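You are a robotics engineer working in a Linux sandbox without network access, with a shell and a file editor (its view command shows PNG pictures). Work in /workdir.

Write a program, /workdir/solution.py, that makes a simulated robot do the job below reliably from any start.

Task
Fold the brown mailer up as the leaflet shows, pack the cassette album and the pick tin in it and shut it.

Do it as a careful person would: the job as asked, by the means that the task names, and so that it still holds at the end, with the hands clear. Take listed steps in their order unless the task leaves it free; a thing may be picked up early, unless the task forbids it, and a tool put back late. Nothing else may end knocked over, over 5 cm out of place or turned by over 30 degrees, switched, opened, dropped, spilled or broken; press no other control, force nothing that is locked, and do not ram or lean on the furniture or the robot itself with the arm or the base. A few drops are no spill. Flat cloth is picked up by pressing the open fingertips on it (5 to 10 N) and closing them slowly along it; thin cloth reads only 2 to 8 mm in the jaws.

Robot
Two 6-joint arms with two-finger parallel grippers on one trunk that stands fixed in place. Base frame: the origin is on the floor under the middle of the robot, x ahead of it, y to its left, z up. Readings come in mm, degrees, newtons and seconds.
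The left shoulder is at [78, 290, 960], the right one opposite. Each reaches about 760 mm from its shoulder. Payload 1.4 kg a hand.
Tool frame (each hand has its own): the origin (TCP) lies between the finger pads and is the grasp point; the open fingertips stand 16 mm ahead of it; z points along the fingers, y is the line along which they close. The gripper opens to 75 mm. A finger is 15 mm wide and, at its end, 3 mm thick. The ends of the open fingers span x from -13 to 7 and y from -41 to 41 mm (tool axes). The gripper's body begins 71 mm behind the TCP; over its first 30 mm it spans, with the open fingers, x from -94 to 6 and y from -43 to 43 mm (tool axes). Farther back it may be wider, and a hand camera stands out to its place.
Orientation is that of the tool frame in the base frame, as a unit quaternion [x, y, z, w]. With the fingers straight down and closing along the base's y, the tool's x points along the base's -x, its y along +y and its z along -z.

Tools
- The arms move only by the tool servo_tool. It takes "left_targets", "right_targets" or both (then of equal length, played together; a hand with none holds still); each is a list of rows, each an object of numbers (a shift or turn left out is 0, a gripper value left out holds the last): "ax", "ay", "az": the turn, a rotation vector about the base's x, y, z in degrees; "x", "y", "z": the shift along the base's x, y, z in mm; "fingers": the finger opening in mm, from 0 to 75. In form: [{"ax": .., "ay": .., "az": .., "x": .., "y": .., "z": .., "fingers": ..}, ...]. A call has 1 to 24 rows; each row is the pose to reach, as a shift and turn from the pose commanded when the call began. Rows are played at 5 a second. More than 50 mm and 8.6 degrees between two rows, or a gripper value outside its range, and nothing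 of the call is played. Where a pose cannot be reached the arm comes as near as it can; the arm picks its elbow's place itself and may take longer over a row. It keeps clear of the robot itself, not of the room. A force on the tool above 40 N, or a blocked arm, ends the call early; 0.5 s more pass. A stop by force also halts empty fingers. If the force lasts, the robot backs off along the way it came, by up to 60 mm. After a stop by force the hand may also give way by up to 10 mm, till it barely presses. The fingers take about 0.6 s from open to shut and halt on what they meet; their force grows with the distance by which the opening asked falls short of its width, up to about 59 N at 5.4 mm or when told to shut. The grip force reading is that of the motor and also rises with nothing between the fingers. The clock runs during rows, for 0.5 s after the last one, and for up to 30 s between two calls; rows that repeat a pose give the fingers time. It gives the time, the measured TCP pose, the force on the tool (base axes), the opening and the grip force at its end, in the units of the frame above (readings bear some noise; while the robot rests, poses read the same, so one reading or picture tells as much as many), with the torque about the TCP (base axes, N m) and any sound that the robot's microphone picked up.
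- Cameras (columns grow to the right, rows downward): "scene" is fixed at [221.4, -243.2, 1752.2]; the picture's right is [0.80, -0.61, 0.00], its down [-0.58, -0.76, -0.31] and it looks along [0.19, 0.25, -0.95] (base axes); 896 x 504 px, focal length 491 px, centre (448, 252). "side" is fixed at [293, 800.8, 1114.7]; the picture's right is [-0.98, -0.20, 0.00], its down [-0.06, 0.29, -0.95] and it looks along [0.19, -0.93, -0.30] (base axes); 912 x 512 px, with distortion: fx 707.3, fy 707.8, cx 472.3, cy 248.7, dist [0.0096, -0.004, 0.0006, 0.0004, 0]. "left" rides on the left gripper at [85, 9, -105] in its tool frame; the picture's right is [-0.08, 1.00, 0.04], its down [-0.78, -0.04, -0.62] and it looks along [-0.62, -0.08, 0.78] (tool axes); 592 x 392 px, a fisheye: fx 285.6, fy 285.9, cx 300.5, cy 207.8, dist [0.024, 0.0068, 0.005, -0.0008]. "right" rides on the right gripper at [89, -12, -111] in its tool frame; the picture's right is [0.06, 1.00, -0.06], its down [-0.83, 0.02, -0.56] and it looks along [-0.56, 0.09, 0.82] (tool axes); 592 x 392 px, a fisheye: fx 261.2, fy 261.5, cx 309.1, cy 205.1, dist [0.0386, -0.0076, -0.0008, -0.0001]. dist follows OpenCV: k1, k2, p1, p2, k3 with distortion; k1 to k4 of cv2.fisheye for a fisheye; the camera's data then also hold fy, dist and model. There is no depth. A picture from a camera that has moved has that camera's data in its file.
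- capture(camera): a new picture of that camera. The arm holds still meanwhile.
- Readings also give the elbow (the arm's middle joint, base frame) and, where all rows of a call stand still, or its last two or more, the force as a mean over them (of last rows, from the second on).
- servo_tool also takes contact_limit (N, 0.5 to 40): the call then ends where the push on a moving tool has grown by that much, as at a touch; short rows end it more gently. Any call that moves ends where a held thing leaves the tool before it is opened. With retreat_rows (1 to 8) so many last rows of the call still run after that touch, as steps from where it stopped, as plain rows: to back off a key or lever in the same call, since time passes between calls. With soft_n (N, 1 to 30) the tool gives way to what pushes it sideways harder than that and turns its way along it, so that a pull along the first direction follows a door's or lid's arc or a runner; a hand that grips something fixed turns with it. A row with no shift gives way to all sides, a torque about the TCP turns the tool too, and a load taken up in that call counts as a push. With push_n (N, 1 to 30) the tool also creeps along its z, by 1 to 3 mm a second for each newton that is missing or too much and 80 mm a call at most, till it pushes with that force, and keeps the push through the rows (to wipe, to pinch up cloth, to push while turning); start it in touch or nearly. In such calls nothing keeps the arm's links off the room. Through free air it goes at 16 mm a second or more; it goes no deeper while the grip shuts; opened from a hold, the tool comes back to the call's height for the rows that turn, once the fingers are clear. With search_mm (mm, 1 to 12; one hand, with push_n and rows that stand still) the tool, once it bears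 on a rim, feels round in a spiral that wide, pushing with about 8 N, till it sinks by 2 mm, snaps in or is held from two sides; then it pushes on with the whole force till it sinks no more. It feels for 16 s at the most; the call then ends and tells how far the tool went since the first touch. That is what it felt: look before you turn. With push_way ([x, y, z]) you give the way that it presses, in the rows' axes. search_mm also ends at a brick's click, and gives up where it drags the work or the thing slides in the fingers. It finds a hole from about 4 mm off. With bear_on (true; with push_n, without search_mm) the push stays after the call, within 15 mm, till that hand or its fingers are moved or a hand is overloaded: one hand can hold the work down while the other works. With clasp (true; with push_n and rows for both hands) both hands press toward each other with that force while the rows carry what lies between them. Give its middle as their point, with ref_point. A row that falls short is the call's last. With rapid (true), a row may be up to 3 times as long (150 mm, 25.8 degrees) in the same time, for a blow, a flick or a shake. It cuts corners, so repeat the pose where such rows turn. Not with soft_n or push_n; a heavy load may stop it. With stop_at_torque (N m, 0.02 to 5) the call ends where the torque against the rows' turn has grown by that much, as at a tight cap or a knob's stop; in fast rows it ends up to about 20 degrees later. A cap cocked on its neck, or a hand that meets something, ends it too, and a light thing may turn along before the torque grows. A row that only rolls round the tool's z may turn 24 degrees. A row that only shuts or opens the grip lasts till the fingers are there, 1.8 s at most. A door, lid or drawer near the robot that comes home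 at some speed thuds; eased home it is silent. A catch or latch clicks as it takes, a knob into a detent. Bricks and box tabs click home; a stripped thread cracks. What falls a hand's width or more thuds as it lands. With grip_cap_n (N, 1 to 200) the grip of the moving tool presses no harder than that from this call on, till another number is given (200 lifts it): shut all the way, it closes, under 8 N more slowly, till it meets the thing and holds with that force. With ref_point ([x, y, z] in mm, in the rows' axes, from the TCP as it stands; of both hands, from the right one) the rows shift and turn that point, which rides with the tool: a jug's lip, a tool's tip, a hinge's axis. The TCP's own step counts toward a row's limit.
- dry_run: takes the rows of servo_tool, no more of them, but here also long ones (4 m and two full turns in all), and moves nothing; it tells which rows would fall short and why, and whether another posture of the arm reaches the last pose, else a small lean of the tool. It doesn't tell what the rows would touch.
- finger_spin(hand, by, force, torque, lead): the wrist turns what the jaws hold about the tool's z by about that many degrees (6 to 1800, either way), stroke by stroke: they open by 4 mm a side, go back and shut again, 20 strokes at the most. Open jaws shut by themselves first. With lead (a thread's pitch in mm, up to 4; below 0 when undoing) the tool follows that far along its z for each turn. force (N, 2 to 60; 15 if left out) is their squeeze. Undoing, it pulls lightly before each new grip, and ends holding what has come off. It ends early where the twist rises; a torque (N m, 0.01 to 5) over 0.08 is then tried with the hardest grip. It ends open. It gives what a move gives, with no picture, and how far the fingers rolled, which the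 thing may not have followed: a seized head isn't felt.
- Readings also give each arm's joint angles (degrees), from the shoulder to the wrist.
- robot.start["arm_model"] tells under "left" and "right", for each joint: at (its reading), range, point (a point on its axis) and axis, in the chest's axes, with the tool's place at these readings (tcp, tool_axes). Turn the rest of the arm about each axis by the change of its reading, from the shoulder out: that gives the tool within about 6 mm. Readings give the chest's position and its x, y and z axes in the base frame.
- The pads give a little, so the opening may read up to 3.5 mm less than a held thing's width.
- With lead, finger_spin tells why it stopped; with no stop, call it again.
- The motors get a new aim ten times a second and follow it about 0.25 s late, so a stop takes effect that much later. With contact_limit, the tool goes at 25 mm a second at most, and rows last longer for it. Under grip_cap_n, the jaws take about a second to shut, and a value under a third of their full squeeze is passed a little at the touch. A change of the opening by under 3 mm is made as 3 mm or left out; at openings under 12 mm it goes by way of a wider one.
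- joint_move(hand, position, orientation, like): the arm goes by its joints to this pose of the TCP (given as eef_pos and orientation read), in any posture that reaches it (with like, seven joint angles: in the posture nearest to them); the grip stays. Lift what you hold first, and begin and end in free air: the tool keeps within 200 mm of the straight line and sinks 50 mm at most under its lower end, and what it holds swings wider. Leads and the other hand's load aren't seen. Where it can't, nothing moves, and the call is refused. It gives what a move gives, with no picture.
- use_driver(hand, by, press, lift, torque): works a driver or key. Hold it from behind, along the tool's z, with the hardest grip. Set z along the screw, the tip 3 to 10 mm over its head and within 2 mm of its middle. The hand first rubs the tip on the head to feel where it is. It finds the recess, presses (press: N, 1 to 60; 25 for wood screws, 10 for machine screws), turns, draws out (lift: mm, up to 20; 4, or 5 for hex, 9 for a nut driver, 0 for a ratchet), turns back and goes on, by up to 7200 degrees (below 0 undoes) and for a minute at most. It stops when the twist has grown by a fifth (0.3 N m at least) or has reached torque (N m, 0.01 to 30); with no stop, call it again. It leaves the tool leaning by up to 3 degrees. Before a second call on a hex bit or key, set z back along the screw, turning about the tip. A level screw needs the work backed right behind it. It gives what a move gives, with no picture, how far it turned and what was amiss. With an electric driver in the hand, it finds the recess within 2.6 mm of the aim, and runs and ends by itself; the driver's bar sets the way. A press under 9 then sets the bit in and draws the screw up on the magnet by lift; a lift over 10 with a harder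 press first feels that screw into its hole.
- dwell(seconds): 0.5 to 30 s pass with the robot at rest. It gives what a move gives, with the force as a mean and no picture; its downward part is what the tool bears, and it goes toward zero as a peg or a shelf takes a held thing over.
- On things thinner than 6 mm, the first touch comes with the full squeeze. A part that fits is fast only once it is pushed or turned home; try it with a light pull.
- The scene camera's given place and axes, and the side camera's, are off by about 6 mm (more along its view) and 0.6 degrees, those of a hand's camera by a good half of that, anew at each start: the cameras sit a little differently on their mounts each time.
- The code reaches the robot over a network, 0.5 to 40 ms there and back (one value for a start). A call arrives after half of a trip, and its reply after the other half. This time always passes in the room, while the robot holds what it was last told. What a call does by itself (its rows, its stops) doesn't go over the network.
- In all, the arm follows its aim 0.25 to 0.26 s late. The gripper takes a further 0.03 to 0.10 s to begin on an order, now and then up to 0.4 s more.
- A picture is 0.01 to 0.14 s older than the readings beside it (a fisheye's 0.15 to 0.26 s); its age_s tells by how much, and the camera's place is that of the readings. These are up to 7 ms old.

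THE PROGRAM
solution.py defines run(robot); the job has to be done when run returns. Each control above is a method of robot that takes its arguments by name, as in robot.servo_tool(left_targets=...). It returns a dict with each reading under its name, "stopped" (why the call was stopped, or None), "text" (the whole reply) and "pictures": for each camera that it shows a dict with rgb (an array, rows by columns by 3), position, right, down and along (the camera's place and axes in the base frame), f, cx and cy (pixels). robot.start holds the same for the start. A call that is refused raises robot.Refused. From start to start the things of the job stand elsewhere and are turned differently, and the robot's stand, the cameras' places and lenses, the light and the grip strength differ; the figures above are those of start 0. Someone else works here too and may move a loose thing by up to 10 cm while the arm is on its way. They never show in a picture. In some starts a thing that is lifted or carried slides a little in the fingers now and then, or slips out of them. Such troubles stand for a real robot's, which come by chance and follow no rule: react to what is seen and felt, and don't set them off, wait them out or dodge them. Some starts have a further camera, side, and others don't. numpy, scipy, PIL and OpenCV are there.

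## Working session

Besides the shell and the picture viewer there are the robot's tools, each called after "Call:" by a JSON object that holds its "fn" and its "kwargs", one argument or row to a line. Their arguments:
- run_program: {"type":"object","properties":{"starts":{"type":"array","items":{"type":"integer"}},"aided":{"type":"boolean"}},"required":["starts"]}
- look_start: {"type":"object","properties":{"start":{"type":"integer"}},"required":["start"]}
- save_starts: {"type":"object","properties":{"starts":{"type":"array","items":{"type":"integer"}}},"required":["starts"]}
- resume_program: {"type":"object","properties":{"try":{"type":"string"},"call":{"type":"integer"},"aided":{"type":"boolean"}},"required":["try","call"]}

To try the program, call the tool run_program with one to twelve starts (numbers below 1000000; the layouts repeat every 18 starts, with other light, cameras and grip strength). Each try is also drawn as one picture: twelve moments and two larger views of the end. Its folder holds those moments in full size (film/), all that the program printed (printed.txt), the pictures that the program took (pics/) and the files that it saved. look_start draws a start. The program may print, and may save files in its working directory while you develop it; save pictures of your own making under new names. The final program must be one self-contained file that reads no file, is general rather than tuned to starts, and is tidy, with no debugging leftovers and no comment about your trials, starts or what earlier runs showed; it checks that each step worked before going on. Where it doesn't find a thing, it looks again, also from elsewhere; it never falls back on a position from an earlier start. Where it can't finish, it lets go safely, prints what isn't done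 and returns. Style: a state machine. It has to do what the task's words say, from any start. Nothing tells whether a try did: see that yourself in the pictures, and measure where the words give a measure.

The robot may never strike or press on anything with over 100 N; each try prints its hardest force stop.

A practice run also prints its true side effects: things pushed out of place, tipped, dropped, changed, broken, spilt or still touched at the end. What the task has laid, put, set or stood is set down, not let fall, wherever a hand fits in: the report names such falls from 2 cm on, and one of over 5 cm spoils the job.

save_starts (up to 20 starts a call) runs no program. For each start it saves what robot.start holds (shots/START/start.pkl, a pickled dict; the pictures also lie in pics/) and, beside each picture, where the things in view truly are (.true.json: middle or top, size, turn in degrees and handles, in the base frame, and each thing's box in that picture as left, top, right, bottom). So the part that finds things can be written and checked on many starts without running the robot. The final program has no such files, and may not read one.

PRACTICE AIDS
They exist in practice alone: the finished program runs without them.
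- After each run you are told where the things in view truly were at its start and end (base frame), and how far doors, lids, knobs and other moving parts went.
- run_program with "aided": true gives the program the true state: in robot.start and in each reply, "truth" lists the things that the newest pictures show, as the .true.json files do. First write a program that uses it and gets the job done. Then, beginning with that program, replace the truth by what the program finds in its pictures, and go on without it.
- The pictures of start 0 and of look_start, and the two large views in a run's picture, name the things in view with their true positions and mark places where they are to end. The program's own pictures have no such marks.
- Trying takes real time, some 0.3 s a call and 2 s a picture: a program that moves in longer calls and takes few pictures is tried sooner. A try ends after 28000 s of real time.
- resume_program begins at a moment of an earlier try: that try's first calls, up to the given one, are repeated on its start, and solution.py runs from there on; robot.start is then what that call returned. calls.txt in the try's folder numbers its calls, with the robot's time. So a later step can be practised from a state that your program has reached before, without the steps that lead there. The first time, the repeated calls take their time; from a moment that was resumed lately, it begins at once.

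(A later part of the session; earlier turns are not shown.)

```bash
cd /workdir; cat src/a_geometry.py src/b_model.py
```

```text
import re
from collections import Counter
from enum import Enum
from functools import cached_property

import cv2
import numpy as np
from scipy.ndimage import median_filter
from scipy.spatial.distance import cdist
from scipy.spatial.transform import Rotation

HANDS = ("left", "right")
SIDE = {"left": 1, "right": -1}
OTHER = {"left": "right", "right": "left"}
UP = np.array([0.0, 0.0, 1.0])


class Failed(Exception):
    """A step did not have the effect that it should have."""


# ---------------------------------------------------------------- geometry

def sin(degrees):
    return np.sin(np.radians(degrees))


def cos(degrees):
    return np.cos(np.radians(degrees))


def atan(y, x):
    return np.degrees(np.arctan2(y, x))


def unit(v):
    v = np.asarray(v, float)
    return v / (np.linalg.norm(v, axis=-1, keepdims=True) + 1e-12)


def rot(axis, degrees):
    c, s = cos(degrees), sin(degrees)
    if axis == "x":
        return np.array([[1, 0, 0], [0, c, -s], [0, s, c]])
    if axis == "y":
        return np.array([[c, 0, s], [0, 1, 0], [-s, 0, c]])
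    return np.array([[c, -s, 0], [s, c, 0], [0, 0, 1]])


def turn(vector):
    """The matrix of a rotation vector in degrees."""
    return Rotation.from_rotvec(np.radians(vector)).as_matrix()


def turn_vector(matrix):
    return np.degrees(Rotation.from_matrix(matrix).as_rotvec())


def frame(z, x):
    """Axes with the given z, and an x as near as can be to the given one."""
    z = unit(z)
    x = unit(np.asarray(x, float) - z * np.dot(x, z))
    return np.column_stack([x, np.cross(z, x), z])


# ---------------------------------------------------------------- the arms

JOINT_RANGE = np.array([[-148, 173], [-88, 118], [2, 175], [-88, 88], [2, 178], [-118, 118]])
STIFFNESS = np.array([330, 350, 330, 17, 16, 10.0])             # N m per radian
FRICTION_LAG = np.array([0.15, 0.27, 0.27, 0.42, 0.45, 0.45])   # degrees
WORK_MIDDLE = np.array([380.0, 0, 780])
WRIST_TO_TCP = np.array([44, 0, 166.9])
UPPER_ARM, FOREARM, WRIST_LINK, ELBOW_BEND = 264.0, 252.24, 73.9, 13.76
FINGER_BALLS = [(0, 2, 9, 7), (-6, 4, -8, 12), (-16, 6, -36, 20)]
BODY_BALLS = [(x, y, -90, 32) for x in (-68, -18) for y in (-20, 20)] + [
    (-60, 0, -62, 26), (-44, 0, -130, 32), (88, 0, -112, 28), (40, 0, -132, 15)]


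def forward(side, q):
    """TCP, tool axes, and each joint's point and axis."""
    point, axes = np.array([60.0, side * 300, 960]), np.eye(3)
    chain = (("z", -side, 0, (20, 0, 0)), ("y", 1, 0, (0, 0, UPPER_ARM)), ("y", 1, 0, (-60, 0, 245)),
             ("y", 1, 0, (0, 0, WRIST_LINK)), ("x", -side, 90, (0, 0, 0)), ("z", -side, 0, WRIST_TO_TCP))
    points, spins = [], []
    for angle, (axis, sign, zero, link) in zip(q, chain):
        points.append(point)
        spins.append(sign * axes[:, "xyz".index(axis)])
        axes = axes @ rot(axis, sign * (angle - zero))
        point = point + axes @ link
    return point, axes, np.array(points), np.array(spins)


def inverse(side, tcp, axes):
    """Joint angles for a tool pose, and how far the nearest limit is."""
    wrist = tcp - axes @ WRIST_TO_TCP - [60, side * 300, 960]
    yaw = atan(wrist[1], wrist[0])
    rest = rot("z", -yaw) @ axes
    pitch = atan(rest[0, 2], rest[2, 2]) % 360
    rest = rot("y", -pitch) @ rest
    swing = atan(-rest[1, 2], rest[2, 2])
    rest = rot("x", -swing) @ rest
    out = np.hypot(wrist[0], wrist[1]) - 20 - WRIST_LINK * sin(pitch)
    up = wrist[2] - WRIST_LINK * cos(pitch)
    span = np.hypot(out, up)
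    elbow = np.degrees(np.arccos(np.clip(
        (span ** 2 - UPPER_ARM ** 2 - FOREARM ** 2) / (2 * UPPER_ARM * FOREARM), -1, 1)))
    shoulder = atan(out, up) - atan(FOREARM * sin(elbow), UPPER_ARM + FOREARM * cos(elbow))
    q = np.array([-side * yaw, shoulder, elbow + ELBOW_BEND, pitch - shoulder - elbow - ELBOW_BEND,
                  90 - side * swing, -side * atan(rest[1, 0], rest[0, 0])])
    return q, min(np.min(q - JOINT_RANGE[:, 0]), np.min(JOINT_RANGE[:, 1] - q), UPPER_ARM + FOREARM - span)


def levers(side, q, at):
    """How a point of the tool moves with each joint, in metres per radian."""
    tcp, axes, points, spins = forward(side, q)
    return np.cross(spins, tcp + axes @ at - points) / 1000


def beam_clearance(side, q):
    """How far camera, hand and wrist are from the beam that carries the arms."""
    tcp, axes, points, _ = forward(side, q)
    balls = np.array([tcp + axes @ [95, 0, -123], tcp + axes @ [-64, 0, -39], points[3], points[4]])
    beyond = np.maximum([balls[:, 0] - 135, np.abs(balls[:, 2] - 823) - 24], 0)
    return np.min(np.hypot(*beyond) - [42, 104, 82, 62])


def between(side, first, last, share):
    """Joint angles on the straight way of the TCP from one posture to another, and how far the nearest limit is."""
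    start, end = forward(side, first)[0], forward(side, last)[0]
    return inverse(side, start + share * (end - start), forward(side, first + share * (last - first))[1])


def joint_error(hand, q, values):
    """By how much the joints differ from their readings: an offset, and sag under the arm's weight."""
    error = values[hand + " joints"]
    return error[:6] - 5 * error[6:12] * levers(SIDE[hand], q, (0, 0, -100))[:, 2]


def true_pose(hand, readings, values):
    """Where the tool truly is at these joint readings."""
    shift, lean = values[hand + " joints"][12:15], turn(values[hand + " joints"][15:])
    tcp, axes = forward(SIDE[hand], readings + joint_error(hand, readings, values))[:2]
    return WORK_MIDDLE + shift + lean @ (tcp - WORK_MIDDLE), lean @ axes


def readings_for(hand, tcp, axes, values):
    """The joint readings at which the tool truly has this pose, and how far the nearest limit is."""
    shift, lean = values[hand + " joints"][12:15], turn(values[hand + " joints"][15:])
    q, margin = inverse(SIDE[hand], WORK_MIDDLE + (tcp - WORK_MIDDLE - shift) @ lean, lean.T @ axes)
    return q - joint_error(hand, q, values), min(margin, beam_clearance(SIDE[hand], q) / 2)


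def hand_balls(hand, readings, opening, values, load=0):
    """Middles and radii of balls that fill the fingers, the hand with its camera, the wrist, and a load so long."""
    tcp, axes = true_pose(hand, readings, values)
    read, _, points, spins = forward(SIDE[hand], readings)
    balls = np.array([(x, s * (opening / 2 + y), z, r) for x, y, z, r in FINGER_BALLS for s in (-1, 1)] + BODY_BALLS
                     + [(s * load / 4, 0, 15 + load / 12, load / 3) for s in (-1, 1) if load])
    wrist = tcp - read + [points[3], points[4], points[4] + 70 * spins[4], 0.75 * points[3] + 0.25 * points[2]]
    return np.vstack([tcp + balls[:, :3] @ axes.T, wrist]), np.append(balls[:, 3], [42, 38, 38, 40])


# ---------------------------------------------------------------- the mailer
# Its own axes: u from the front wall toward the lid, v to the left, z up from the table.

CARD = 3.0
RIM = 6.6
CUT, SLOT, BEND, CREASE, UNSEEN = range(5)      # kinds of line; a bend is a folded crease seen from outside


class Panel:
    """A panel of the flat blank. Its outline begins and ends on its crease."""

    def __init__(self, parent, outline, bare=()):
        self.parent = parent
        self.outline = np.array(outline, float)
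        self.bare = bare
        along = unit(self.outline[-1] - self.outline[0])
        away = self.outline.mean(0) - self.outline[0]
        self.out = np.append(unit(away - along * (away @ along)), 0)
        self.axis = np.cross(self.out, UP)
        self.pivot = np.append((self.outline[0] + self.outline[-1]) / 2, CARD / 2)


def cut_blank(size):
    """The panels of a blank with this half length, half width and wall height."""
    a, b, h = size
    ear, top, wing = a - 3.3, b + h - 1, a - 11
    ear_end, lid_end, rim, end = ear + 0.92 * b, top + 2 * b - 5, a + h + RIM, a + 2 * h + 2.5
    flap = 0.83 * h
    tuck = [(lid_end, wing - 2), (lid_end + 0.6 * flap, wing - 2), (lid_end + 0.88 * flap, wing - 7.5),
            (lid_end + flap, wing - 20)]
    panels = {
        "base": Panel(None, [(-b, a), (b, a), (b, -a), (-b, -a)], (0, 1, 2)),
        "front": Panel("base", [(-b, ear), (-top, ear), (-top, 12), (-top, -12), (-top, -ear), (-b, -ear)], (0, 2, 4)),
        "back": Panel("base", [(b, ear), (top, ear), (top, -ear), (b, -ear)], (0, 1, 2)),
        "lid": Panel("back", [(top, wing), (lid_end, wing), (lid_end, -wing), (top, -wing)], (0, 1, 2)),
        "tuck": Panel("lid", tuck + [(u, -v) for u, v in tuck[::-1]]),
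    }
    ear_shape = np.array([(b + 3, ear), (b + 3, ear_end - 4), (b + 7, ear_end), (b + 0.68 * h, ear_end),
                          (top - 3.5, ear + 0.55 * b), (top - 2, ear)])
    wing_shape = np.array([(top + 3, wing), (top + 0.1 * h, wing + 0.26 * flap), (top + 0.25 * h, wing + 0.54 * flap),
                           (top + 0.49 * h, wing + 0.79 * flap), (top + 0.83 * h, wing + flap),
                           (lid_end - 0.45 * h, wing + flap), (lid_end - 0.14 * h, wing)])
    outer_shape = np.array([(-b - 1.5, a), (-b - 1.5, a + h), (b + 1.5, a + h), (b + 1.5, a)])
    rim_shape = np.array([(2.5 - b, a + h), (2.5 - b, rim), (b - 2.5, rim), (b - 2.5, a + h)])
    inner_shape = np.array([(2.5 - b, rim), (5 - b, end), (12 - 0.52 * b, end), (0.52 * b - 12, end),
                            (b - 5, end), (b - 2.5, rim)])
    for hand, s in SIDE.items():
        panels[hand + " front ear"] = Panel("front", ear_shape * [-1, s])
        panels[hand + " back ear"] = Panel("back", ear_shape * [1, s])
        panels[hand + " wing"] = Panel("lid", wing_shape * [1, s])
        panels[hand + " outer"] = Panel("base", outer_shape * [1, s], (1,))
        panels[hand + " rim"] = Panel(hand + " outer", rim_shape * [1, s], (0, 1, 2))
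        panels[hand + " inner"] = Panel(hand + " rim", inner_shape * [1, s], (1, 3))
    return panels


USUAL_SIZE = np.array([96.0, 59.0, 57.5])
USUAL_BLANK = cut_blank(USUAL_SIZE)
FOLDS = list(USUAL_BLANK)[1:]

# The creases that move together, and the angles that they pass through as the mailer is folded.
COURSES = {("back",): [0, 95], ("front",): [0, 100], ("lid",): [-25, 92], ("tuck",): [0, 100]}
for side in HANDS:
    COURSES[side + " outer", side + " rim", side + " inner"] = [
        (0, 0, 0), (2, 45, 2), (46, 42, 0), (52, 57, 58), (62, 70, 85), (90, 80, 99)]
    COURSES.update({(f"{side} {name}",): [-10, 100] for name in ("back ear", "front ear", "wing")})


def place_panels(values):
    """The panels, and for each the turn and shift that take it from the flat blank into the room."""
    panels = cut_blank(values["size"])
    places = {"base": (rot("z", values["place"][2]), np.append(values["place"][:2], values["table"]))}
    for name in FOLDS:
        panel = panels[name]
        axes, origin = places[panel.parent]
        folded = axes @ turn(panel.axis * values[name])
        places[name] = (folded, origin + (axes - folded) @ panel.pivot)
    return panels, places


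def mailer_lines(values):
    """Points along the mailer's lines: place, outward way, face normal, kind and panel."""
    panels, places = place_panels(values)
    a, b, _ = values["size"]
    points, outward, normals, kinds, owners = [], [], [], [], []
    for number, (name, panel) in enumerate(panels.items()):
        corners, usual = panel.outline, USUAL_BLANK[name].outline
        lines = [(corners[i], corners[i + 1], CUT, np.hypot(*(usual[i] - usual[i + 1])) // 7)
                 for i in range(len(corners) - 1) if i not in panel.bare]
        if panel.parent:
            lines += [(corners[-1], corners[0], kind, np.hypot(*(usual[0] - usual[-1])) // 10) for kind in (CREASE, BEND)]
        else:
            lines += [(np.array([u - 9, v]), np.array([u + 9, v]), SLOT, 4)
                      for u in (-0.52 * b, 0.52 * b) for v in (RIM - a, a - RIM)]
        axes, origin = places[name]
        for start, end, kind, count in lines:
            count = int(count)
            way = end - start
            out = np.array([way[1], -way[0]]) / np.hypot(*way)
            out *= np.sign(out @ (start - corners.mean(0)))
            flat = start + np.outer((np.arange(count) + 0.5) / max(count, 1), way)
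            ways = axes @ turn(-panel.axis * values[name] / 2) if kind == BEND else axes
            points.append(origin + flat @ axes[:, :2].T + (axes - ways * (kind == BEND))[:, 2] * CARD / 2)
            outward += [axes[:, :2] @ out] * count
            normals += [axes[:, 2]] * count
            kinds += [UNSEEN if kind == BEND and values[name] < 35 else kind] * count
            owners += [number] * count
    return np.vstack(points), np.array(outward), np.array(normals), np.array(kinds), np.array(owners)


def hidden_by_mailer(values, eye, points):
    """Which points have a panel between them and the eye."""
    panels, places = place_panels(values)
    hidden = np.zeros(len(points), bool)
    for name, panel in panels.items():
        axes, origin = places[name]
        start, way = (points - origin) @ axes, unit(eye - points) @ axes
        depth = CARD / 2 - start[:, 2]
        distance = depth / (way[:, 2] + 1e-9)
        hit = (start + way * distance[:, None])[:, None, :2] - panel.outline
        sides = unit(np.roll(panel.outline, -1, 0) - panel.outline)
        inside = hit[..., 0] * sides[:, 1] - hit[..., 1] * sides[:, 0]
        hidden |= (distance > 0) & (np.abs(depth) > 1) & ((inside.min(1) > -1) | (inside.max(1) < 1))
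    return hidden


# ---------------------------------------------------------------- the things to pack
# Each is a block: x, y, the height that it rests on, its turn, its roll about its length (0 or 90), and its three sizes.

THINGS = {"cassette": (110.0, 17, 70), "tin": (60.0, 40, 16)}      # usual length, width and height
ORANGE, TEAL, DARK = range(3)


def block_frame(block):
    """A block's middle, and its three half axes as rows."""
    axes = Rotation.from_euler("ZX", block[..., 3:5], degrees=True).as_matrix()
    halves = np.swapaxes(axes, -1, -2) * block[..., 5:, None] / 2
    return block[..., None, :3] + UP * np.abs(halves).sum(-2, keepdims=True), halves


def block_extent(block):
    """Length, width and height as it lies."""
    return block[[5, 7, 6] if block[4] else [5, 6, 7]]


def stands(block):
    return block_extent(block)[2] > block_extent(block)[1]


def block_edges(name):
    """Points along the edges, in half axes: place, the way along the edge, and the normals of its two faces."""
    rows = []
    for k, length in enumerate(THINGS[name]):
        along, one, other = np.roll(np.eye(3), -k, 0)
        rows += [(share * along + s * one + t * other, along, s * one, t * other)
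                 for share in np.linspace(-0.7, 0.7, int(length / 20) + 2) for s in (-1, 1) for t in (-1, 1)]
    return np.swapaxes(rows, 0, 1)


def block_points(name, block):
    middle, halves = block_frame(block)
    return middle + block_edges(name)[0] @ halves


def block_spots(name):
    """Spots on the faces, in half axes: place, normal and colour. The cassette is orange, with dark waves below."""
    spots = [(np.roll([s, i, j], k), np.roll([s, 0, 0], k))
             for k in range(3) for s in (-1, 1) for i in (-0.7, 0, 0.7) for j in (-0.7, 0, 0.7)]
    points, normals = np.swapaxes(spots, 0, 1)
    waves = (normals[:, 1] != 0) & (points[:, 2] < 0)
    return points, normals, TEAL if name == "tin" else np.where(waves, DARK, ORANGE)
```

```bash
cd /workdir; cat src/c_vision.py
```

```text
# ---------------------------------------------------------------- pictures

DIRECTIONS = 8
MODES = 14
LEVEL = (np.zeros(3, np.float32), np.eye(3, dtype=np.float32))
FINGER_APEX = np.array([5.6, 1.6, 14.3])
SHAPE = ["place", "table", "size"] + FOLDS
PLAY = np.array([0.12, 0.12, 0.15, 0.25, 0.25, 0.25])       # of the joints, in degrees


def sample(image, pixels):
    pixels = np.asarray(pixels, np.float32)
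    return cv2.remap(image, pixels[..., 0], pixels[..., 1], cv2.INTER_LINEAR, borderValue=0)


def look_up(maps, layers, pixels):
    column, row = np.moveaxis(np.clip(np.rint(pixels), 0, np.array(maps.shape[:0:-1]) - 1).astype(int), -1, 0)
    return maps[layers, row, column]


class View:
    """One picture with its lens. For a camera on a hand, the arm's joint readings are given, and whether it is loaded."""

    def __init__(self, camera, picture, joints=None, loaded=False):
        self.camera, self.lens, self.joints = camera, picture, joints
        self.play = PLAY * (3 if loaded else 1)
        self.name = f"view {id(self)}"
        self.eye = np.array(picture["position"], float)
        self.axes = frame(picture["along"], picture["right"])
        if joints is not None:
            tcp, axes = forward(SIDE[camera], joints)[:2]
            self.eye, self.axes = (self.eye - tcp) @ axes, axes.T @ self.axes
        rgb = cv2.GaussianBlur(picture["rgb"].astype(np.float32), (0, 0), 0.7)
        self.colour = np.log(rgb + 6) @ np.float32([[0.4, 2, 0], [0.45, -2, -1.5], [0.15, 0, 1.5]])
        self.colour[..., 1:] = cv2.GaussianBlur(self.colour[..., 1:], (0, 0), 1.0)
        light = cv2.morphologyEx(rgb.max(2), cv2.MORPH_CLOSE, np.ones((9, 9)))
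        self.maps = {}
        self.lit = cv2.erode((light > 0.35 * np.percentile(light, 75)).astype(np.float32), np.ones((5, 5)))

    def pose(self, values):
        """Where the camera truly is."""
        mount = values[self.camera + " camera"]
        eye, axes = self.eye + self.axes @ mount[:3], self.axes @ turn(mount[3:])
        if self.joints is None:
            return eye, axes
        tcp, tool = true_pose(self.camera, self.joints + values.get(self.name, 0), values)
        return tcp + tool @ eye, tool @ axes

    def project(self, pose, points):
        x, y, z = np.moveaxis((points - pose[0]) @ pose[1], -1, 0)
        lens, k = self.lens, self.lens.get("dist")
        if lens.get("model") == "fisheye":
            radius = np.hypot(x, y) + 1e-9
            angle = np.arctan2(radius, z)
            scale = angle * np.polyval([k[3], k[2], k[1], k[0], 1], np.minimum(angle, 1.5) ** 2) / radius
            x, y = x * scale, y * scale
        else:
            x, y = x / np.maximum(z, 1), y / np.maximum(z, 1)
            if k is not None:
                r = np.minimum(x * x + y * y, 2)
                scale = np.polyval([k[4], k[1], k[0], 1], r)
                x, y = (x * scale + 2 * k[2] * x * y + k[3] * (r + 2 * x * x),
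                        y * scale + 2 * k[3] * x * y + k[2] * (r + 2 * y * y))
        return np.stack([lens["f"] * x + lens["cx"], lens.get("fy", lens["f"]) * y + lens["cy"]], -1)

    def edge_maps(self, radius):
        """For each direction: how much more edge there is within the radius than round about."""
        if radius not in self.maps:
            gx, gy = (cv2.Sobel(self.colour, cv2.CV_32F, i, 1 - i, scale=1 / 8) for i in (1, 0))
            angles = np.arange(DIRECTIONS, dtype=np.float32) * 180 / DIRECTIONS
            slopes = [np.linalg.norm(gx * cos(angle) + gy * sin(angle), axis=2) for angle in angles]
            disc = cv2.getStructuringElement(cv2.MORPH_ELLIPSE, (2 * radius + 1,) * 2)
            self.maps[radius] = np.zeros((DIRECTIONS, *self.lit.shape), np.float32)
            for i, along in enumerate(slopes):
                edge = np.maximum(slopes[i - DIRECTIONS // 2] - 1.5 * along - 0.006, 0)
                edge = cv2.GaussianBlur(cv2.dilate(edge / (edge + 0.03) * self.lit, disc), (0, 0), 0.5 + radius / 2)
                self.maps[radius][i, 1:-1, 1:-1] = (edge - cv2.blur(edge, (31 + 4 * radius,) * 2) * self.lit)[1:-1, 1:-1]
        return self.maps[radius]

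    def edge_scores(self, radius, pose, points, tangents):
        maps, pixels = self.edge_maps(radius), self.project(pose, points)
        way = self.project(pose, points + tangents) - pixels
        direction = np.rint(np.arctan2(way[..., 1], way[..., 0]) * DIRECTIONS / np.pi).astype(int) % DIRECTIONS
        return look_up(maps, direction, pixels)

    @cached_property
    def paint(self):
        """How much more orange, more teal and darker each pixel is than those round about."""
        light, red, blue = np.moveaxis(self.colour, -1, 0)
        small = median_filter(self.colour[4::8, 4::8, :2], (13, 13, 1))
        ground = cv2.resize(small, light.shape[::-1])
        maps = np.clip([np.minimum(red - np.maximum(ground[..., 1], 0.6), -0.6 - blue) / 0.3,
                        np.minimum(-0.1 - red, 0.3 - blue) / 0.25, (ground[..., 0] - light - 0.4) / 0.4], 0, 1)
        maps = np.array([shade - cv2.blur(shade, (121, 121)) for shade in maps])
        return np.pad(maps[:, 1:-1, 1:-1], ((0, 0), (1, 1), (1, 1)))

    def block_scores(self, values, name, blocks, blur):
        """For each block: how well its edges, give or take so many millimetres, and how well its colours fit."""
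        pose, (middle, halves) = self.pose(values), block_frame(blocks)
        eye = np.linalg.solve(np.swapaxes(halves, 1, 2), np.swapaxes(pose[0] - middle, 1, 2))[..., 0]
        radius = int(np.clip(blur * self.lens["f"] / np.linalg.norm(middle.mean(0) - pose[0]), 1, 8))
        points, along, one, other = block_edges(name)
        edges = self.edge_scores(radius, pose, middle + points @ halves, unit(along @ halves))
        spots, normals, colours = block_spots(name)
        paint = look_up(self.paint, colours, self.project(pose, middle + spots @ halves))
        areas = np.maximum(eye @ normals.T - 1, 0)
        return np.array([np.average(edges, 1, (np.maximum(eye @ one.T, eye @ other.T) > 1) + 1e-9), np.average(paint, 1, areas + 1e-9)])

    def match(self, values, lines, reach):
        """Finds the mailer's lines within reach of where they should be: numbers, pixels, normals."""
        pose = self.pose(values)
        points, outward, normals, kinds, _ = lines
        pixels = self.project(pose, points)
        along = unit(self.project(pose, points + np.cross(normals, outward)) - pixels)
        across = along[:, ::-1] * [1, -1]
        scale = ((self.project(pose, points + outward) - pixels) * across).sum(1)
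        across *= np.sign(scale)[:, None]
        half = np.abs(((self.project(pose, points + normals * CARD / 2) - pixels) * across).sum(1))
        dark = np.where(kinds == CUT, (((pose[0] - points) * outward).sum(1) > 0) & (half > 0.3), kinds != BEND)
        half = np.where(kinds == CUT, half, 2 * np.abs(scale) * (kinds != BEND))[:, None]
        steps = np.arange(-reach - 1, reach + 1.5, 0.5)

        def read(image, offset):
            spots = pixels[:, None] + (steps + offset)[..., None] * across[:, None]
            return np.mean([sample(image, spots + k * along[:, None]) for k in (-3, -1, 1, 3)], 0)

        inside, outside = read(self.colour, -half - 1.5), read(self.colour, half + 1.5)
        middle = (read(self.colour, -half / 2) + read(self.colour, half / 2))[..., 0] / 2
        ridge = np.minimum(inside, outside)[..., 0] * 0.6 + (inside + outside)[..., 0] * 0.2 - middle
        step = np.linalg.norm(read(self.colour, half + 1) - read(self.colour, half - 1), axis=2) - 0.03
        strength = np.where(dark[:, None], ridge, step)
        liking = np.maximum(strength, 0) * np.exp(-0.7 * (steps / reach) ** 2)
        peaks = (strength[:, 1:-1] >= strength[:, :-2]) & (strength[:, 1:-1] > strength[:, 2:])
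        i, k = np.arange(len(points)), (liking[:, 1:-1] * peaks).argmax(1) + 1
        before, best, after = strength[i, k - 1], strength[i, k], strength[i, k + 1]
        offset = steps[k] + 0.25 * (before - after) / (before - 2 * best + after - 1e-9)
        good = peaks[i, k - 1] & (best > 0.025) & (read(self.lit, 0 * half)[i, k] > 0.99)
        good &= (kinds != UNSEEN) & ~hidden_by_mailer(values, pose[0], points)
        if good.any():
            tint = inside[i, k, 1:]
            good &= np.linalg.norm(tint - np.median(tint[good], 0), axis=1) < 0.35
        return i[good], (pixels + across * offset[:, None])[good], across[good]

    def fingertips(self, opening):
        """The pixels of the two fingertips, which stand dark against the card."""
        light = cv2.resize(self.colour[..., 0], None, fx=4, fy=4, interpolation=cv2.INTER_CUBIC)
        found = []
        for s in (-1, 1):
            apex = FINGER_APEX * [1, s, 1] + [0, s * opening / 2, 0]
            pixel, root = self.project((self.eye, self.axes), np.array([apex, apex - [5, 0, 15]]))
            left, top = (4 * pixel - 100).astype(int)
            patch = light[top:top + 240, left:left + 200]
            dark = patch < np.log(np.exp(np.percentile(patch, [4, 60])).mean())
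            _, labels, stats, _ = cv2.connectedComponentsWithStats(dark.astype(np.uint8))
            spots = (np.argwhere(labels == 1 + stats[1:, 4].argmax())[:, ::-1] + [left, top] - 1.5) / 4
            height = spots @ unit(pixel - root)
            found.append(spots[height > height.max() - 1.5].mean(0))
        return np.array(found)


def evidence(values, views):
    """How much speaks for this state of the mailer: its lines in view count for it where they show, else against it."""
    points, outward, normals, kinds, _ = mailer_lines(values)
    points, tangents, total = points[kinds <= BEND], np.cross(normals, outward)[kinds <= BEND], 0
    for view in views:
        pose = view.pose(values)
        shown = ~hidden_by_mailer(values, pose[0], points) & (sample(view.lit, view.project(pose, points)[None])[0] > 0.99)
        total += (view.edge_scores(1 if view.joints is None else 2, pose, points, tangents)[shown] - 0.25).sum()
    return total


class Belief:
    """What is known of the arms, the cameras and the mailer: named values with their covariance."""

    def __init__(self):
        self.values, self.cov = {}, np.zeros((0, 0))
        self.random = np.random.default_rng(0)
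        self.set("place", [375, 0, 0], [70, 100, 20])
        self.set("table", 740, 12)
        self.set("size", USUAL_SIZE, [5, 4, 3])
        for name in FOLDS:
            self.set(name, 0, 0)
        self.set("scene camera", np.zeros(6), [6, 6, 12, 0.6, 0.6, 0.6])
        for hand in HANDS:
            self.set(hand + " camera", np.zeros(6), [4, 4, 6, 0.4, 0.4, 0.4])
            self.set(hand + " joints", [0] * 6 + [0, 0.25, 0, 0.6, 1, 0.4] + [0] * 6,
                     [0.8, 0.8, 0.8, 2.5, 2.5, 3] + [0, 0.2, 0.3, 0.5, 0.5, 0.5] + [10, 6, 5, 0.4, 0.5, 0])

    def __getitem__(self, name):
        value = self.values[name]
        return value[0] if len(value) == 1 else value

    def slots(self, *names):
        owners = np.array([name for name, value in self.values.items() for _ in value])
        return np.concatenate([np.flatnonzero(owners == name) for name in names])

    def drop(self, name):
        if name in self.values:
            slots = self.slots(name)
            self.cov = np.delete(np.delete(self.cov, slots, 0), slots, 1)
            del self.values[name]

    def set(self, name, value, spread):
        self.drop(name)
        self.values[name] = np.array(value, float, ndmin=1)
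        self.cov = np.pad(self.cov, (0, len(self.values[name])))
        self.doubt(name, spread)

    def doubt(self, name, spread):
        slots = self.slots(name)
        self.cov[slots, slots] += np.square(spread)

    def spread(self, name):
        return np.sqrt(np.diag(self.cov)[self.slots(name)])

    def moved(self, change):
        ends = np.cumsum([len(value) for value in self.values.values()])
        return {name: value + change[end - len(value):end] for (name, value), end in zip(self.values.items(), ends)}

    def slopes(self, function, names):
        """A function's value, and its derivatives by those of the named values that are in doubt."""
        value = function(self.values)
        slopes = np.zeros(value.shape + (len(self.cov),))
        for slot in self.slots(*names):
            if self.cov[slot, slot] > 0:
                slopes[..., slot] = (function(self.moved(0.01 * (np.arange(len(self.cov)) == slot))) - value) / 0.01
        return value, slopes

    def seen_from(self, view, points, slopes):
        """Points of the room and their derivatives, in a camera's axes."""
        names = [name for name in (view.camera + " camera", view.camera + " joints", view.name) if name in self.values]
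        pose, pose_slopes = self.slopes(lambda values: np.vstack(view.pose(values)), names)
        return ((points - pose[0]) @ pose[1:],
                pose[1:].T @ (slopes - pose_slopes[0]) + np.tensordot(points - pose[0], pose_slopes[1:], 1))

    def weigh(self, slopes, misses, noise, done):
        """The change that best explains the misses, outliers apart, and the covariance after it."""
        change = np.zeros(len(self.cov))
        for _ in range(5):
            weighted = slopes.T / (4 * (noise ** 2 + (misses - slopes @ change) ** 2))
            cov = np.linalg.solve(np.eye(len(change)) + self.cov @ (weighted @ slopes), self.cov)
            change = cov @ (weighted @ (misses + slopes @ done)) - done
        return change, (cov + cov.T) / 2

    def learn_fingertips(self, view, opening):
        def pixels(values):
            mount = values[view.camera + " camera"]
            tips = np.array([FINGER_APEX * [1, s, 1] + [0, s * opening / 2, 0] for s in (-1, 1)])
            return view.project((view.eye + view.axes @ mount[:3], view.axes @ turn(mount[3:])), tips).ravel()

        expected, slopes = self.slopes(pixels, [view.camera + " camera"])
        misses = view.fingertips(opening).ravel() - expected
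        if np.abs(misses[:2] - misses[2:]).max() < 14:
            gain = self.cov @ slopes.T @ np.linalg.inv(slopes @ self.cov @ slopes.T + np.eye(4))
            self.values, self.cov = self.moved(gain @ misses), self.cov - gain @ slopes @ self.cov

    def search(self, views, radii, count=2500):
        """Tries many states drawn from the belief, ever more closely, and takes the one that fits the edges best."""
        strengths, ways = np.linalg.eigh(self.cov)
        root = ways * np.sqrt(np.maximum(strengths, 0))
        _, outward, normals, kinds, _ = mailer_lines(self.values)
        points, point_slopes = self.slopes(lambda values: mailer_lines(values)[0], SHAPE)
        sights, angular = [], []
        for view in views:
            eye, axes = view.pose(self.values)
            use = (kinds <= BEND) & ~hidden_by_mailer(self.values, eye, points) & (unit(points - eye) @ axes[:, 2] > 0.4)
            seen, slopes = self.seen_from(view, points[use], point_slopes[use])
            sights.append((view, seen.astype(np.float32), slopes @ root, (np.cross(normals, outward)[use] @ axes).astype(np.float32)))
            angular.append(np.cross(slopes @ root, (seen / (seen ** 2).sum(1)[:, None])[..., None], axis=1) * view.lens["f"])
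        angular = np.vstack(angular)
        modes = np.linalg.eigh(np.tensordot(angular, angular, ((0, 1), (0, 1))))[1][:, -MODES:]
        sizes = np.sqrt(np.percentile(((angular @ modes) ** 2).sum(1), 95, axis=0)) + 1e-9
        draws = self.random.normal(size=(count, MODES)) * 1.2 * np.minimum(1, sizes / radii[0])
        for radius in np.repeat(radii, 2):
            draws[-1] = 0
            scores = sum(view.edge_scores(radius, LEVEL, seen + np.tensordot(draws, slopes @ modes, (1, 2)).astype(np.float32), tangents).sum(1)
                         for view, seen, slopes, tangents in sights)
            best = draws[np.argsort(0.15 * (draws ** 2).sum(1) - scores)[:30]]
            jitter = self.random.normal(size=(600, MODES)) * np.minimum(0.4, 0.6 * radius / sizes)
            draws = np.vstack([best, np.repeat(best, 20, 0) + jitter])
        change = root @ modes @ best[0]
        self.values = self.moved(change)
        return change

    def refine(self, views, reaches, done=0):
        """Fits all values to the lines in the views. Gives the numbers of the points that agree, view by view."""
        done = done + np.zeros(len(self.cov))
        for reach in reaches:
            lines = mailer_lines(self.values)
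            points, point_slopes = self.slopes(lambda values: mailer_lines(values)[0], SHAPE)
            slopes, misses, agreeing = [], [], []
            for view in views:
                numbers, pixels, across = view.match(self.values, lines, reach)
                seen, seen_slopes = self.seen_from(view, points[numbers], point_slopes[numbers])
                expected = view.project(LEVEL, seen)
                lens = ((view.project(LEVEL, seen[:, None] + 0.01 * np.eye(3)) - expected[:, None]) * across[:, None]).sum(2)
                slopes.append(np.einsum("ij,ijk->ik", lens / 0.01, seen_slopes))
                misses.append(((pixels - expected) * across).sum(1))
                agreeing.append(numbers[np.abs(misses[-1]) < 1.2])
            change, cov = self.weigh(np.vstack(slopes), np.concatenate(misses), max(0.6, reach / 5), done)
            self.values, done = self.moved(change), done + change
        self.cov = cov
        return agreeing

    def copy(self):
        other = Belief()
        other.values, other.cov = dict(self.values), self.cov.copy()
        return other

    def found_anew(self, view):
        """The belief after looking for the mailer all over the table, and how many of its points agree with the view."""
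        trials = []
        for yaw in range(-36, 37, 18):
            trial = self.copy()
            trial.set("place", self["place"] + [0, 0, yaw], [70, 100, 8])
            trials.append((trial, len(trial.refine([view], (5, 3, 2, 2), trial.search([view], (5, 3, 2), 6000))[0])))
        return max(trials, key=lambda pair: pair[1])

    def find_thing(self, name, views, blocks):
        """The block that fits a thing best, beginning from these, and how well its edges and its colours fit."""
        usual = np.array(THINGS[name])
        for blur in (9, 9, 6, 6, 4, 4, 2.5, 2.5, 1.5, 1.5):
            fits = sum(view.block_scores(self.values, name, blocks, blur) for view in views)
            scores = (2 * fits[0] + fits[1]) * (1 - 3 * ((blocks[:, 5:] / usual - 1) ** 2).sum(1) - blocks[:, 4] / 900)
            best, fit, blocks = blocks[scores.argmax()], fits[:, scores.argmax()], blocks[np.argsort(-scores)]
            cells = blocks[:, :5] // (2 * blur * np.array([1, 1, 1, 3, 1]))
            kept = blocks[np.sort(np.unique(cells, axis=0, return_index=True)[1])[:int(10 * blur)]]
            jitter = self.random.normal(size=(30, *kept.shape)) * [blur / 1.5, blur / 1.5, 0, blur, 0, *(usual / 50)]
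            blocks = np.vstack([kept, *(kept + jitter)])
        return best, fit

    def scatter(self, block, reach, count):
        """So many blocks like this one, whose first values differ from its by up to the reach."""
        return block + self.random.uniform(-1, 1, (count, 8)) * np.pad(reach, (0, 8 - len(reach)))

    def scan(self, views, names):
        """Tries these creases all along their course, and takes other angles for them if those fit clearly better."""
        keys, now = np.reshape(COURSES[names], (-1, len(names))), np.array([self[name] for name in names])
        step = 1.5 if names[0] in ("back", "lid") else 4
        course = np.vstack([np.linspace(a, b, int(np.abs(b - a).max() / step) + 1) for a, b in zip(keys, keys[1:])] + [now])
        scores = np.array([evidence({**self.values, **dict(zip(names, angles[:, None]))}, views) for angles in course])
        near = np.abs(course - now).max(1) < 3 * step
        if scores[~near].max() < scores[near].max() + 3:
            return False
        for name, angle in zip(names, course[scores.argmax()]):
            self.set(name, angle, 2 * step)
        return True

    def track(self, views, courses=()):
        """Follows the mailer from where it should be, and checks these courses. Gives the evidence for the result."""
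        riding = [view for view in views if view.joints is not None]
        for view in riding:
            self.set(view.name, np.zeros(6), view.play)
        for _ in range(3):
            before = self.cov
            self.refine(views, (6, 3, 2), self.search(views, (8, 4, 2)))
            after, self.cov = self.cov, before
            if not [names for names in courses if self.scan(views, names)]:
                self.cov = after
                break
        result = evidence(self.values, views)
        for view in riding:
            self.drop(view.name)
        return result
```

```bash
cd /workdir; cat src/d_motion.py; cat dev/clr.py | head -40; cat dev/ed.py
```

```text
# ---------------------------------------------------------------- moving

TIP = np.array([2.0, 0, 15.5])      # between the fingertips, in the tool's axes
NARROW, WIDE = 3, 75                # finger openings
ROW_KEYS = ("x", "y", "z", "ax", "ay", "az", "fingers")


def pointing(ahead=0, inward=0, roll=0):
    """Axes of the left tool. It points down, leaning ahead (u) and inward (-v) by these angles. At roll 0 the
    fingers close along v with the camera in front; at roll 90 they close along u with the camera outside."""
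    return rot("y", -ahead) @ rot("x", -inward) @ rot("z", -roll) @ np.diag([-1.0, 1, -1])


class Way:
    """A waypoint in the mailer's axes, written for the left hand; the right hand takes its mirror image.
    `finger` (-1, 1) puts that fingertip, not the middle, at the point; `force` is what the hand presses with."""

    def __init__(self, point, axes, opening=NARROW, finger=0, force=(0, 0, 0)):
        self.axes, self.opening, self.force = axes, opening, np.array(force, float)
        self.contact = TIP + [0, finger * opening / 2, 0]
        self.tip = np.array(point, float) + axes @ (TIP - self.contact)

    def shifted(self, u=0, v=0, z=0):
        return Way(self.tip + [u, v, z], self.axes, self.opening)

    def back(self, distance):
        return self.shifted(*(-distance * self.axes[:, 2]))

    def pressing(self, u=0, v=0, z=0):
        return Way(self.tip, self.axes, self.opening, force=(u, v, z))


def route_length(ways):
    return np.linalg.norm(np.diff([way.tip for way in ways], axis=0), axis=1).sum()


def mirror(hand):
    return np.diag([1.0, SIDE[hand], 1])


class Arms:
    """Plays waypoints on the arms, making up for their errors, their softness and their friction."""

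    def __init__(self, robot, belief):
        self.robot, self.belief, self.readings = robot, belief, robot.start
        self.sent, self.aim, self.bend, self.lead, self.opening = {}, {}, {}, {}, {}
        self.halted, self.clicks = False, 0
        for hand in HANDS:
            self.start_afresh(hand)

    def start_afresh(self, hand):
        self.sent[hand] = self.aim[hand] = self.joints(hand)
        self.bend[hand] = self.lead[hand] = np.zeros(6)
        self.opening[hand] = float(np.clip(self.gap(hand), 0, WIDE))

    def command(self, hand):
        return self.aim[hand] + self.lead[hand] + self.bend[hand]

    def joints(self, hand):
        axes = Rotation.from_quat(self.readings[hand + "_orientation"]).as_matrix()
        return inverse(SIDE[hand], np.array(self.readings[hand + "_eef_pos"]), axes)[0]

    def mailer_axes(self, hand):
        x, y, yaw = self.belief["place"]
        return np.array([x, y, self.belief["table"]]), rot("z", yaw) @ mirror(hand)

    def from_room(self, hand, point, axes):
        origin, mailer = self.mailer_axes(hand)
        return (point - origin) @ mailer, mailer.T @ axes @ mirror(hand)

    def tip(self, hand):
        """Where the fingertips and the tool's axes are, in the mailer's axes."""
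        tcp, axes = true_pose(hand, self.joints(hand), self.belief.values)
        return self.from_room(hand, tcp + axes @ TIP, axes)

    def gap(self, hand):
        return self.readings[hand + "_finger_gap"]

    def force(self, hand):
        force = self.readings.get(hand + "_mean force", self.readings[hand + "_wrist_force"])
        return np.array(force) @ self.mailer_axes(hand)[1]

    def solve(self, hand, way):
        origin, mailer = self.mailer_axes(hand)
        tcp = origin + mailer @ (way.tip - way.axes @ TIP)
        return readings_for(hand, tcp, mailer @ way.axes @ mirror(hand), self.belief.values)

    def margin(self, hand, ways):
        return min(self.solve(hand, way)[1] for way in ways)

    def apart(self, ways):
        """The room between the two hands, each at its waypoint."""
        (one, radii), (other, sizes) = (hand_balls(hand, self.solve(hand, way)[0], way.opening, self.belief.values)
                                        for hand, way in ways.items())
        return (cdist(one, other) - radii[:, None] - sizes).min()

    def crowding(self, hand, ways, obstacles, load):
        """How badly a route comes near these points, the other hand and the ends of the arm's reach."""
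        side, other, values, total = SIDE[hand], OTHER[hand], self.belief.values, 0
        middles, sizes = hand_balls(other, self.joints(other), self.opening[other], values)
        obstacles, sizes = np.vstack([middles, obstacles]), np.pad(sizes + 10, (0, len(obstacles)))
        postures = [self.solve(hand, way)[0] for way in ways]
        for start, end, first, last in zip(ways, ways[1:], postures, postures[1:]):
            length = np.linalg.norm(end.tip - start.tip) + np.abs(last - first).max()
            count = int(length / 20) + 1
            for share in (np.arange(count) + 0.5) / count:
                q, margin = between(side, first, last, share)
                balls, radii = hand_balls(hand, q, start.opening + share * (end.opening - start.opening), values, load)
                room = min((cdist(balls, obstacles) - radii[:, None] - sizes).min() - 20, 10 * (margin - 3), beam_clearance(side, q))
                total += length / count * (1 + min(room, 0) ** 2 / 10)
        return total

    def stretch(self, hand, way):
        """The straight stretch from the present aim to a waypoint: its length, its turn, and a function along it."""
        side, first, last = SIDE[hand], self.aim[hand], self.solve(hand, way)[0]
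        torques = levers(side, last, mirror(hand) @ way.contact) @ self.mailer_axes(hand)[1] @ way.force
        bends = self.bend[hand], np.degrees(torques / STIFFNESS)
        openings = self.opening[hand], way.opening
        poses = [forward(side, first + share * (last - first))[:2] for share in np.linspace(0, 1, 5)]
        swing = 4 * max(np.linalg.norm(turn_vector(a[1].T @ b[1])) for a, b in zip(poses, poses[1:]))

        def advance(share):
            q = between(side, first, last, share)[0]
            self.lead[hand] = np.clip(self.lead[hand] + 2 * (q - self.aim[hand]), -FRICTION_LAG, FRICTION_LAG)
            self.aim[hand], self.bend[hand] = q, bends[0] + share * (bends[1] - bends[0])
            self.opening[hand] = openings[0] + share * (openings[1] - openings[0])
            return self.command(hand), self.opening[hand]

        length = max(np.linalg.norm(poses[-1][0] - poses[0][0]), 3 * np.abs(bends[1] - bends[0]).max(),
                     abs(openings[1] - openings[0]) / 2)
        return length, swing + np.linalg.norm(bends[1] - bends[0]), advance

    def move(self, paths, step=35, hold=0):
        """Goes through each hand's waypoints, by `step` mm a row at most, then stands for `hold` rows."""
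        rows = {hand: [] for hand in paths}
        for i in range(max(map(len, paths.values()))):
            stretches = {hand: self.stretch(hand, path[min(i, len(path) - 1)]) for hand, path in paths.items()}
            count = int(max(max(length / step, swing / 6.5) for length, swing, _ in stretches.values())) + 1
            for hand, (_, _, advance) in stretches.items():
                rows[hand] += [advance((k + 1) / count) for k in range(count)]
        rows = {hand: row + row[-1:] * hold for hand, row in rows.items()}
        while any(rows.values()):
            lead_in = (1 / 3, 2 / 3) if self.halted else ()
            rows = {hand: [(self.sent[hand] + share * (row[0][0] - self.sent[hand]), row[0][1]) for share in lead_in] + row
                    for hand, row in rows.items()}
            played = max(self.play({hand: row[:24] for hand, row in rows.items()}), len(lead_in) + 1)
            rows = {hand: row[played + self.halted:] if len(row) > played + hold * self.halted else [] for hand, row in rows.items()}

    def settle(self, hand):
        """Takes the pose of the free, resting arm for the one that it was sent to, so that the next move makes up the rest."""
        self.aim[hand] = self.joints(hand)
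        self.sent[hand] = self.aim[hand] + self.lead[hand]

    def grip(self, hand, opening, force=200):
        self.opening[hand] = opening
        self.play({hand: [(self.command(hand), opening)] * 3}, grip_cap_n=force)
        return self.gap(hand)

    def play(self, rows, **options):
        """Plays rows of joint angles and openings in one call. Gives how many of them were played."""
        targets, count, before = {}, len(next(iter(rows.values()))), dict(self.sent)
        for hand in HANDS:
            start, start_axes = forward(SIDE[hand], self.sent[hand])[:2]
            for q, opening in rows.get(hand, [(self.command(hand), 0)] * count * self.halted):
                tcp, axes = forward(SIDE[hand], q)[:2]
                numbers = [*(tcp - start), *turn_vector(axes @ start_axes.T)] + [min(max(opening, 0), WIDE)] * (hand in rows)
                targets.setdefault(hand + "_targets", []).append(dict(zip(ROW_KEYS, map(float, numbers))))
                self.sent[hand] = q
        try:
            self.readings = self.robot.servo_tool(**targets, **options)
        except self.robot.Refused as refusal:
            self.sent = before
            raise Failed(f"a move was refused: {refusal}")
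        stop, short = self.readings["stopped"], re.search(r"out of reach.*?row (\d+)", self.readings["text"])
        self.halted = bool(stop or short)
        self.clicks += (self.readings.get("heard") or "").count("click")
        if stop:
            self.sent = {hand: self.joints(hand) for hand in HANDS}
            if "left the tool" in stop:
                return int(re.search(r"row (\d+)", stop + " row 24")[1])
            for hand in rows:
                self.start_afresh(hand)
            raise Failed(f"a move was stopped: {stop}")
        if short:
            self.sent.update({hand: self.joints(hand) + self.lead[hand] + self.bend[hand] for hand in rows})
            return int(short[1])
        return count
"""offline clearance tool: from dev.clr import *"""
import glob,json,pickle,copy,sys
exec(''.join(open(f).read() for f in sorted(glob.glob('/workdir/src/[a-z]_*.py'))))
np.set_printoptions(precision=1,suppress=True,linewidth=200)
class Fake:
    class Refused(Exception): pass
    start=pickle.load(open('/workdir/shots/0/start.pkl','rb'))
def job(place=(375,0,0),size=(96,59,57.5),table=740):
    j=Job(Fake()); B=j.belief; B.set('place',place,0); B.set('size',size,0); B.set('table',table,0)
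    for h in HANDS: B.values[h+' joints'][:]=0
    return j
def truth(n):
    T={}
    for f in glob.glob(f'/workdir/shots/{n}/pics/*.true.json'):
        for t in json.load(open(f))['things']: T[t['name'].replace('brown mailer ','')]=t
    return T
_C={}
def cloud(op):
    op=round(op)
    if op in _C: return _C[op]
    P=[];S=[]
    for s in (0,4,8,13,19,26,34,43,52,61,70,78):
        w=np.interp(s,[0,10,50,65,78],[4,13,45,62,94]); t=np.interp(s,[0,50,80],[3,18,18])
        for x in np.linspace(-w,6.5,2+int(w/10)):
            for y in(-op/2-t,-op/2,op/2,op/2+t): P.append((x,y,15.5-s)); S.append(s)
    for x in np.linspace(-94,10,10):
        for y in np.linspace(-45,45,9):
            for z in(-70,-85,-101):
                if z==-70 or abs(y)>44 or x in(-94,10): P.append((x,y,z)); S.append(100)
    for z in np.arange(-200,-100,14):
        for t in range(0,360,30): P.append((-44+31*cos(t),31*sin(t),z)); S.append(150)
    for x in(75,102):
        for y in(-22,0,22):
            for z in(-95,-125): P.append((x,y,z)); S.append(200)
    for x in range(-10,101,12): P.append((x,0,-135)); S.append(200)
    _C[op]=np.array(P,float),np.array(S); return _C[op]
def pts(way):
    P,S=cloud(way.opening); return way.tip+(P-TIP)@way.axes.T,S
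AB={'F':'front','B':'back','L':'lid','T':'tuck',**{''.join(w[0] for w in n.split()):n for n in FOLDS if ' ' in n}}
def state(j,**k):
import re
def sub(name,new,f='/workdir/src/e_job.py'):
    """replace (or delete, or append) a method"""
    s=open(f).read()
    m=re.search(r'    def '+name+r'\(.*?(?=\n    def |\n    # ---|\n\n[A-Za-z#]|\Z)',s,re.S)
    if not m: s=s.rstrip('\n')+'\n\n'+new.strip('\n')+'\n'
    elif new: s=s[:m.start()]+new.strip('\n')+'\n'+s[m.end():]
    else: s=s[:m.start()]+s[m.end()+1:]
    open(f,'w').write(s)
def rep(a,b,f='/workdir/src/e_job.py'):
    s=open(f).read(); assert s.count(a)==1,(s.count(a),a); open(f,'w').write(s.replace(a,b))
```

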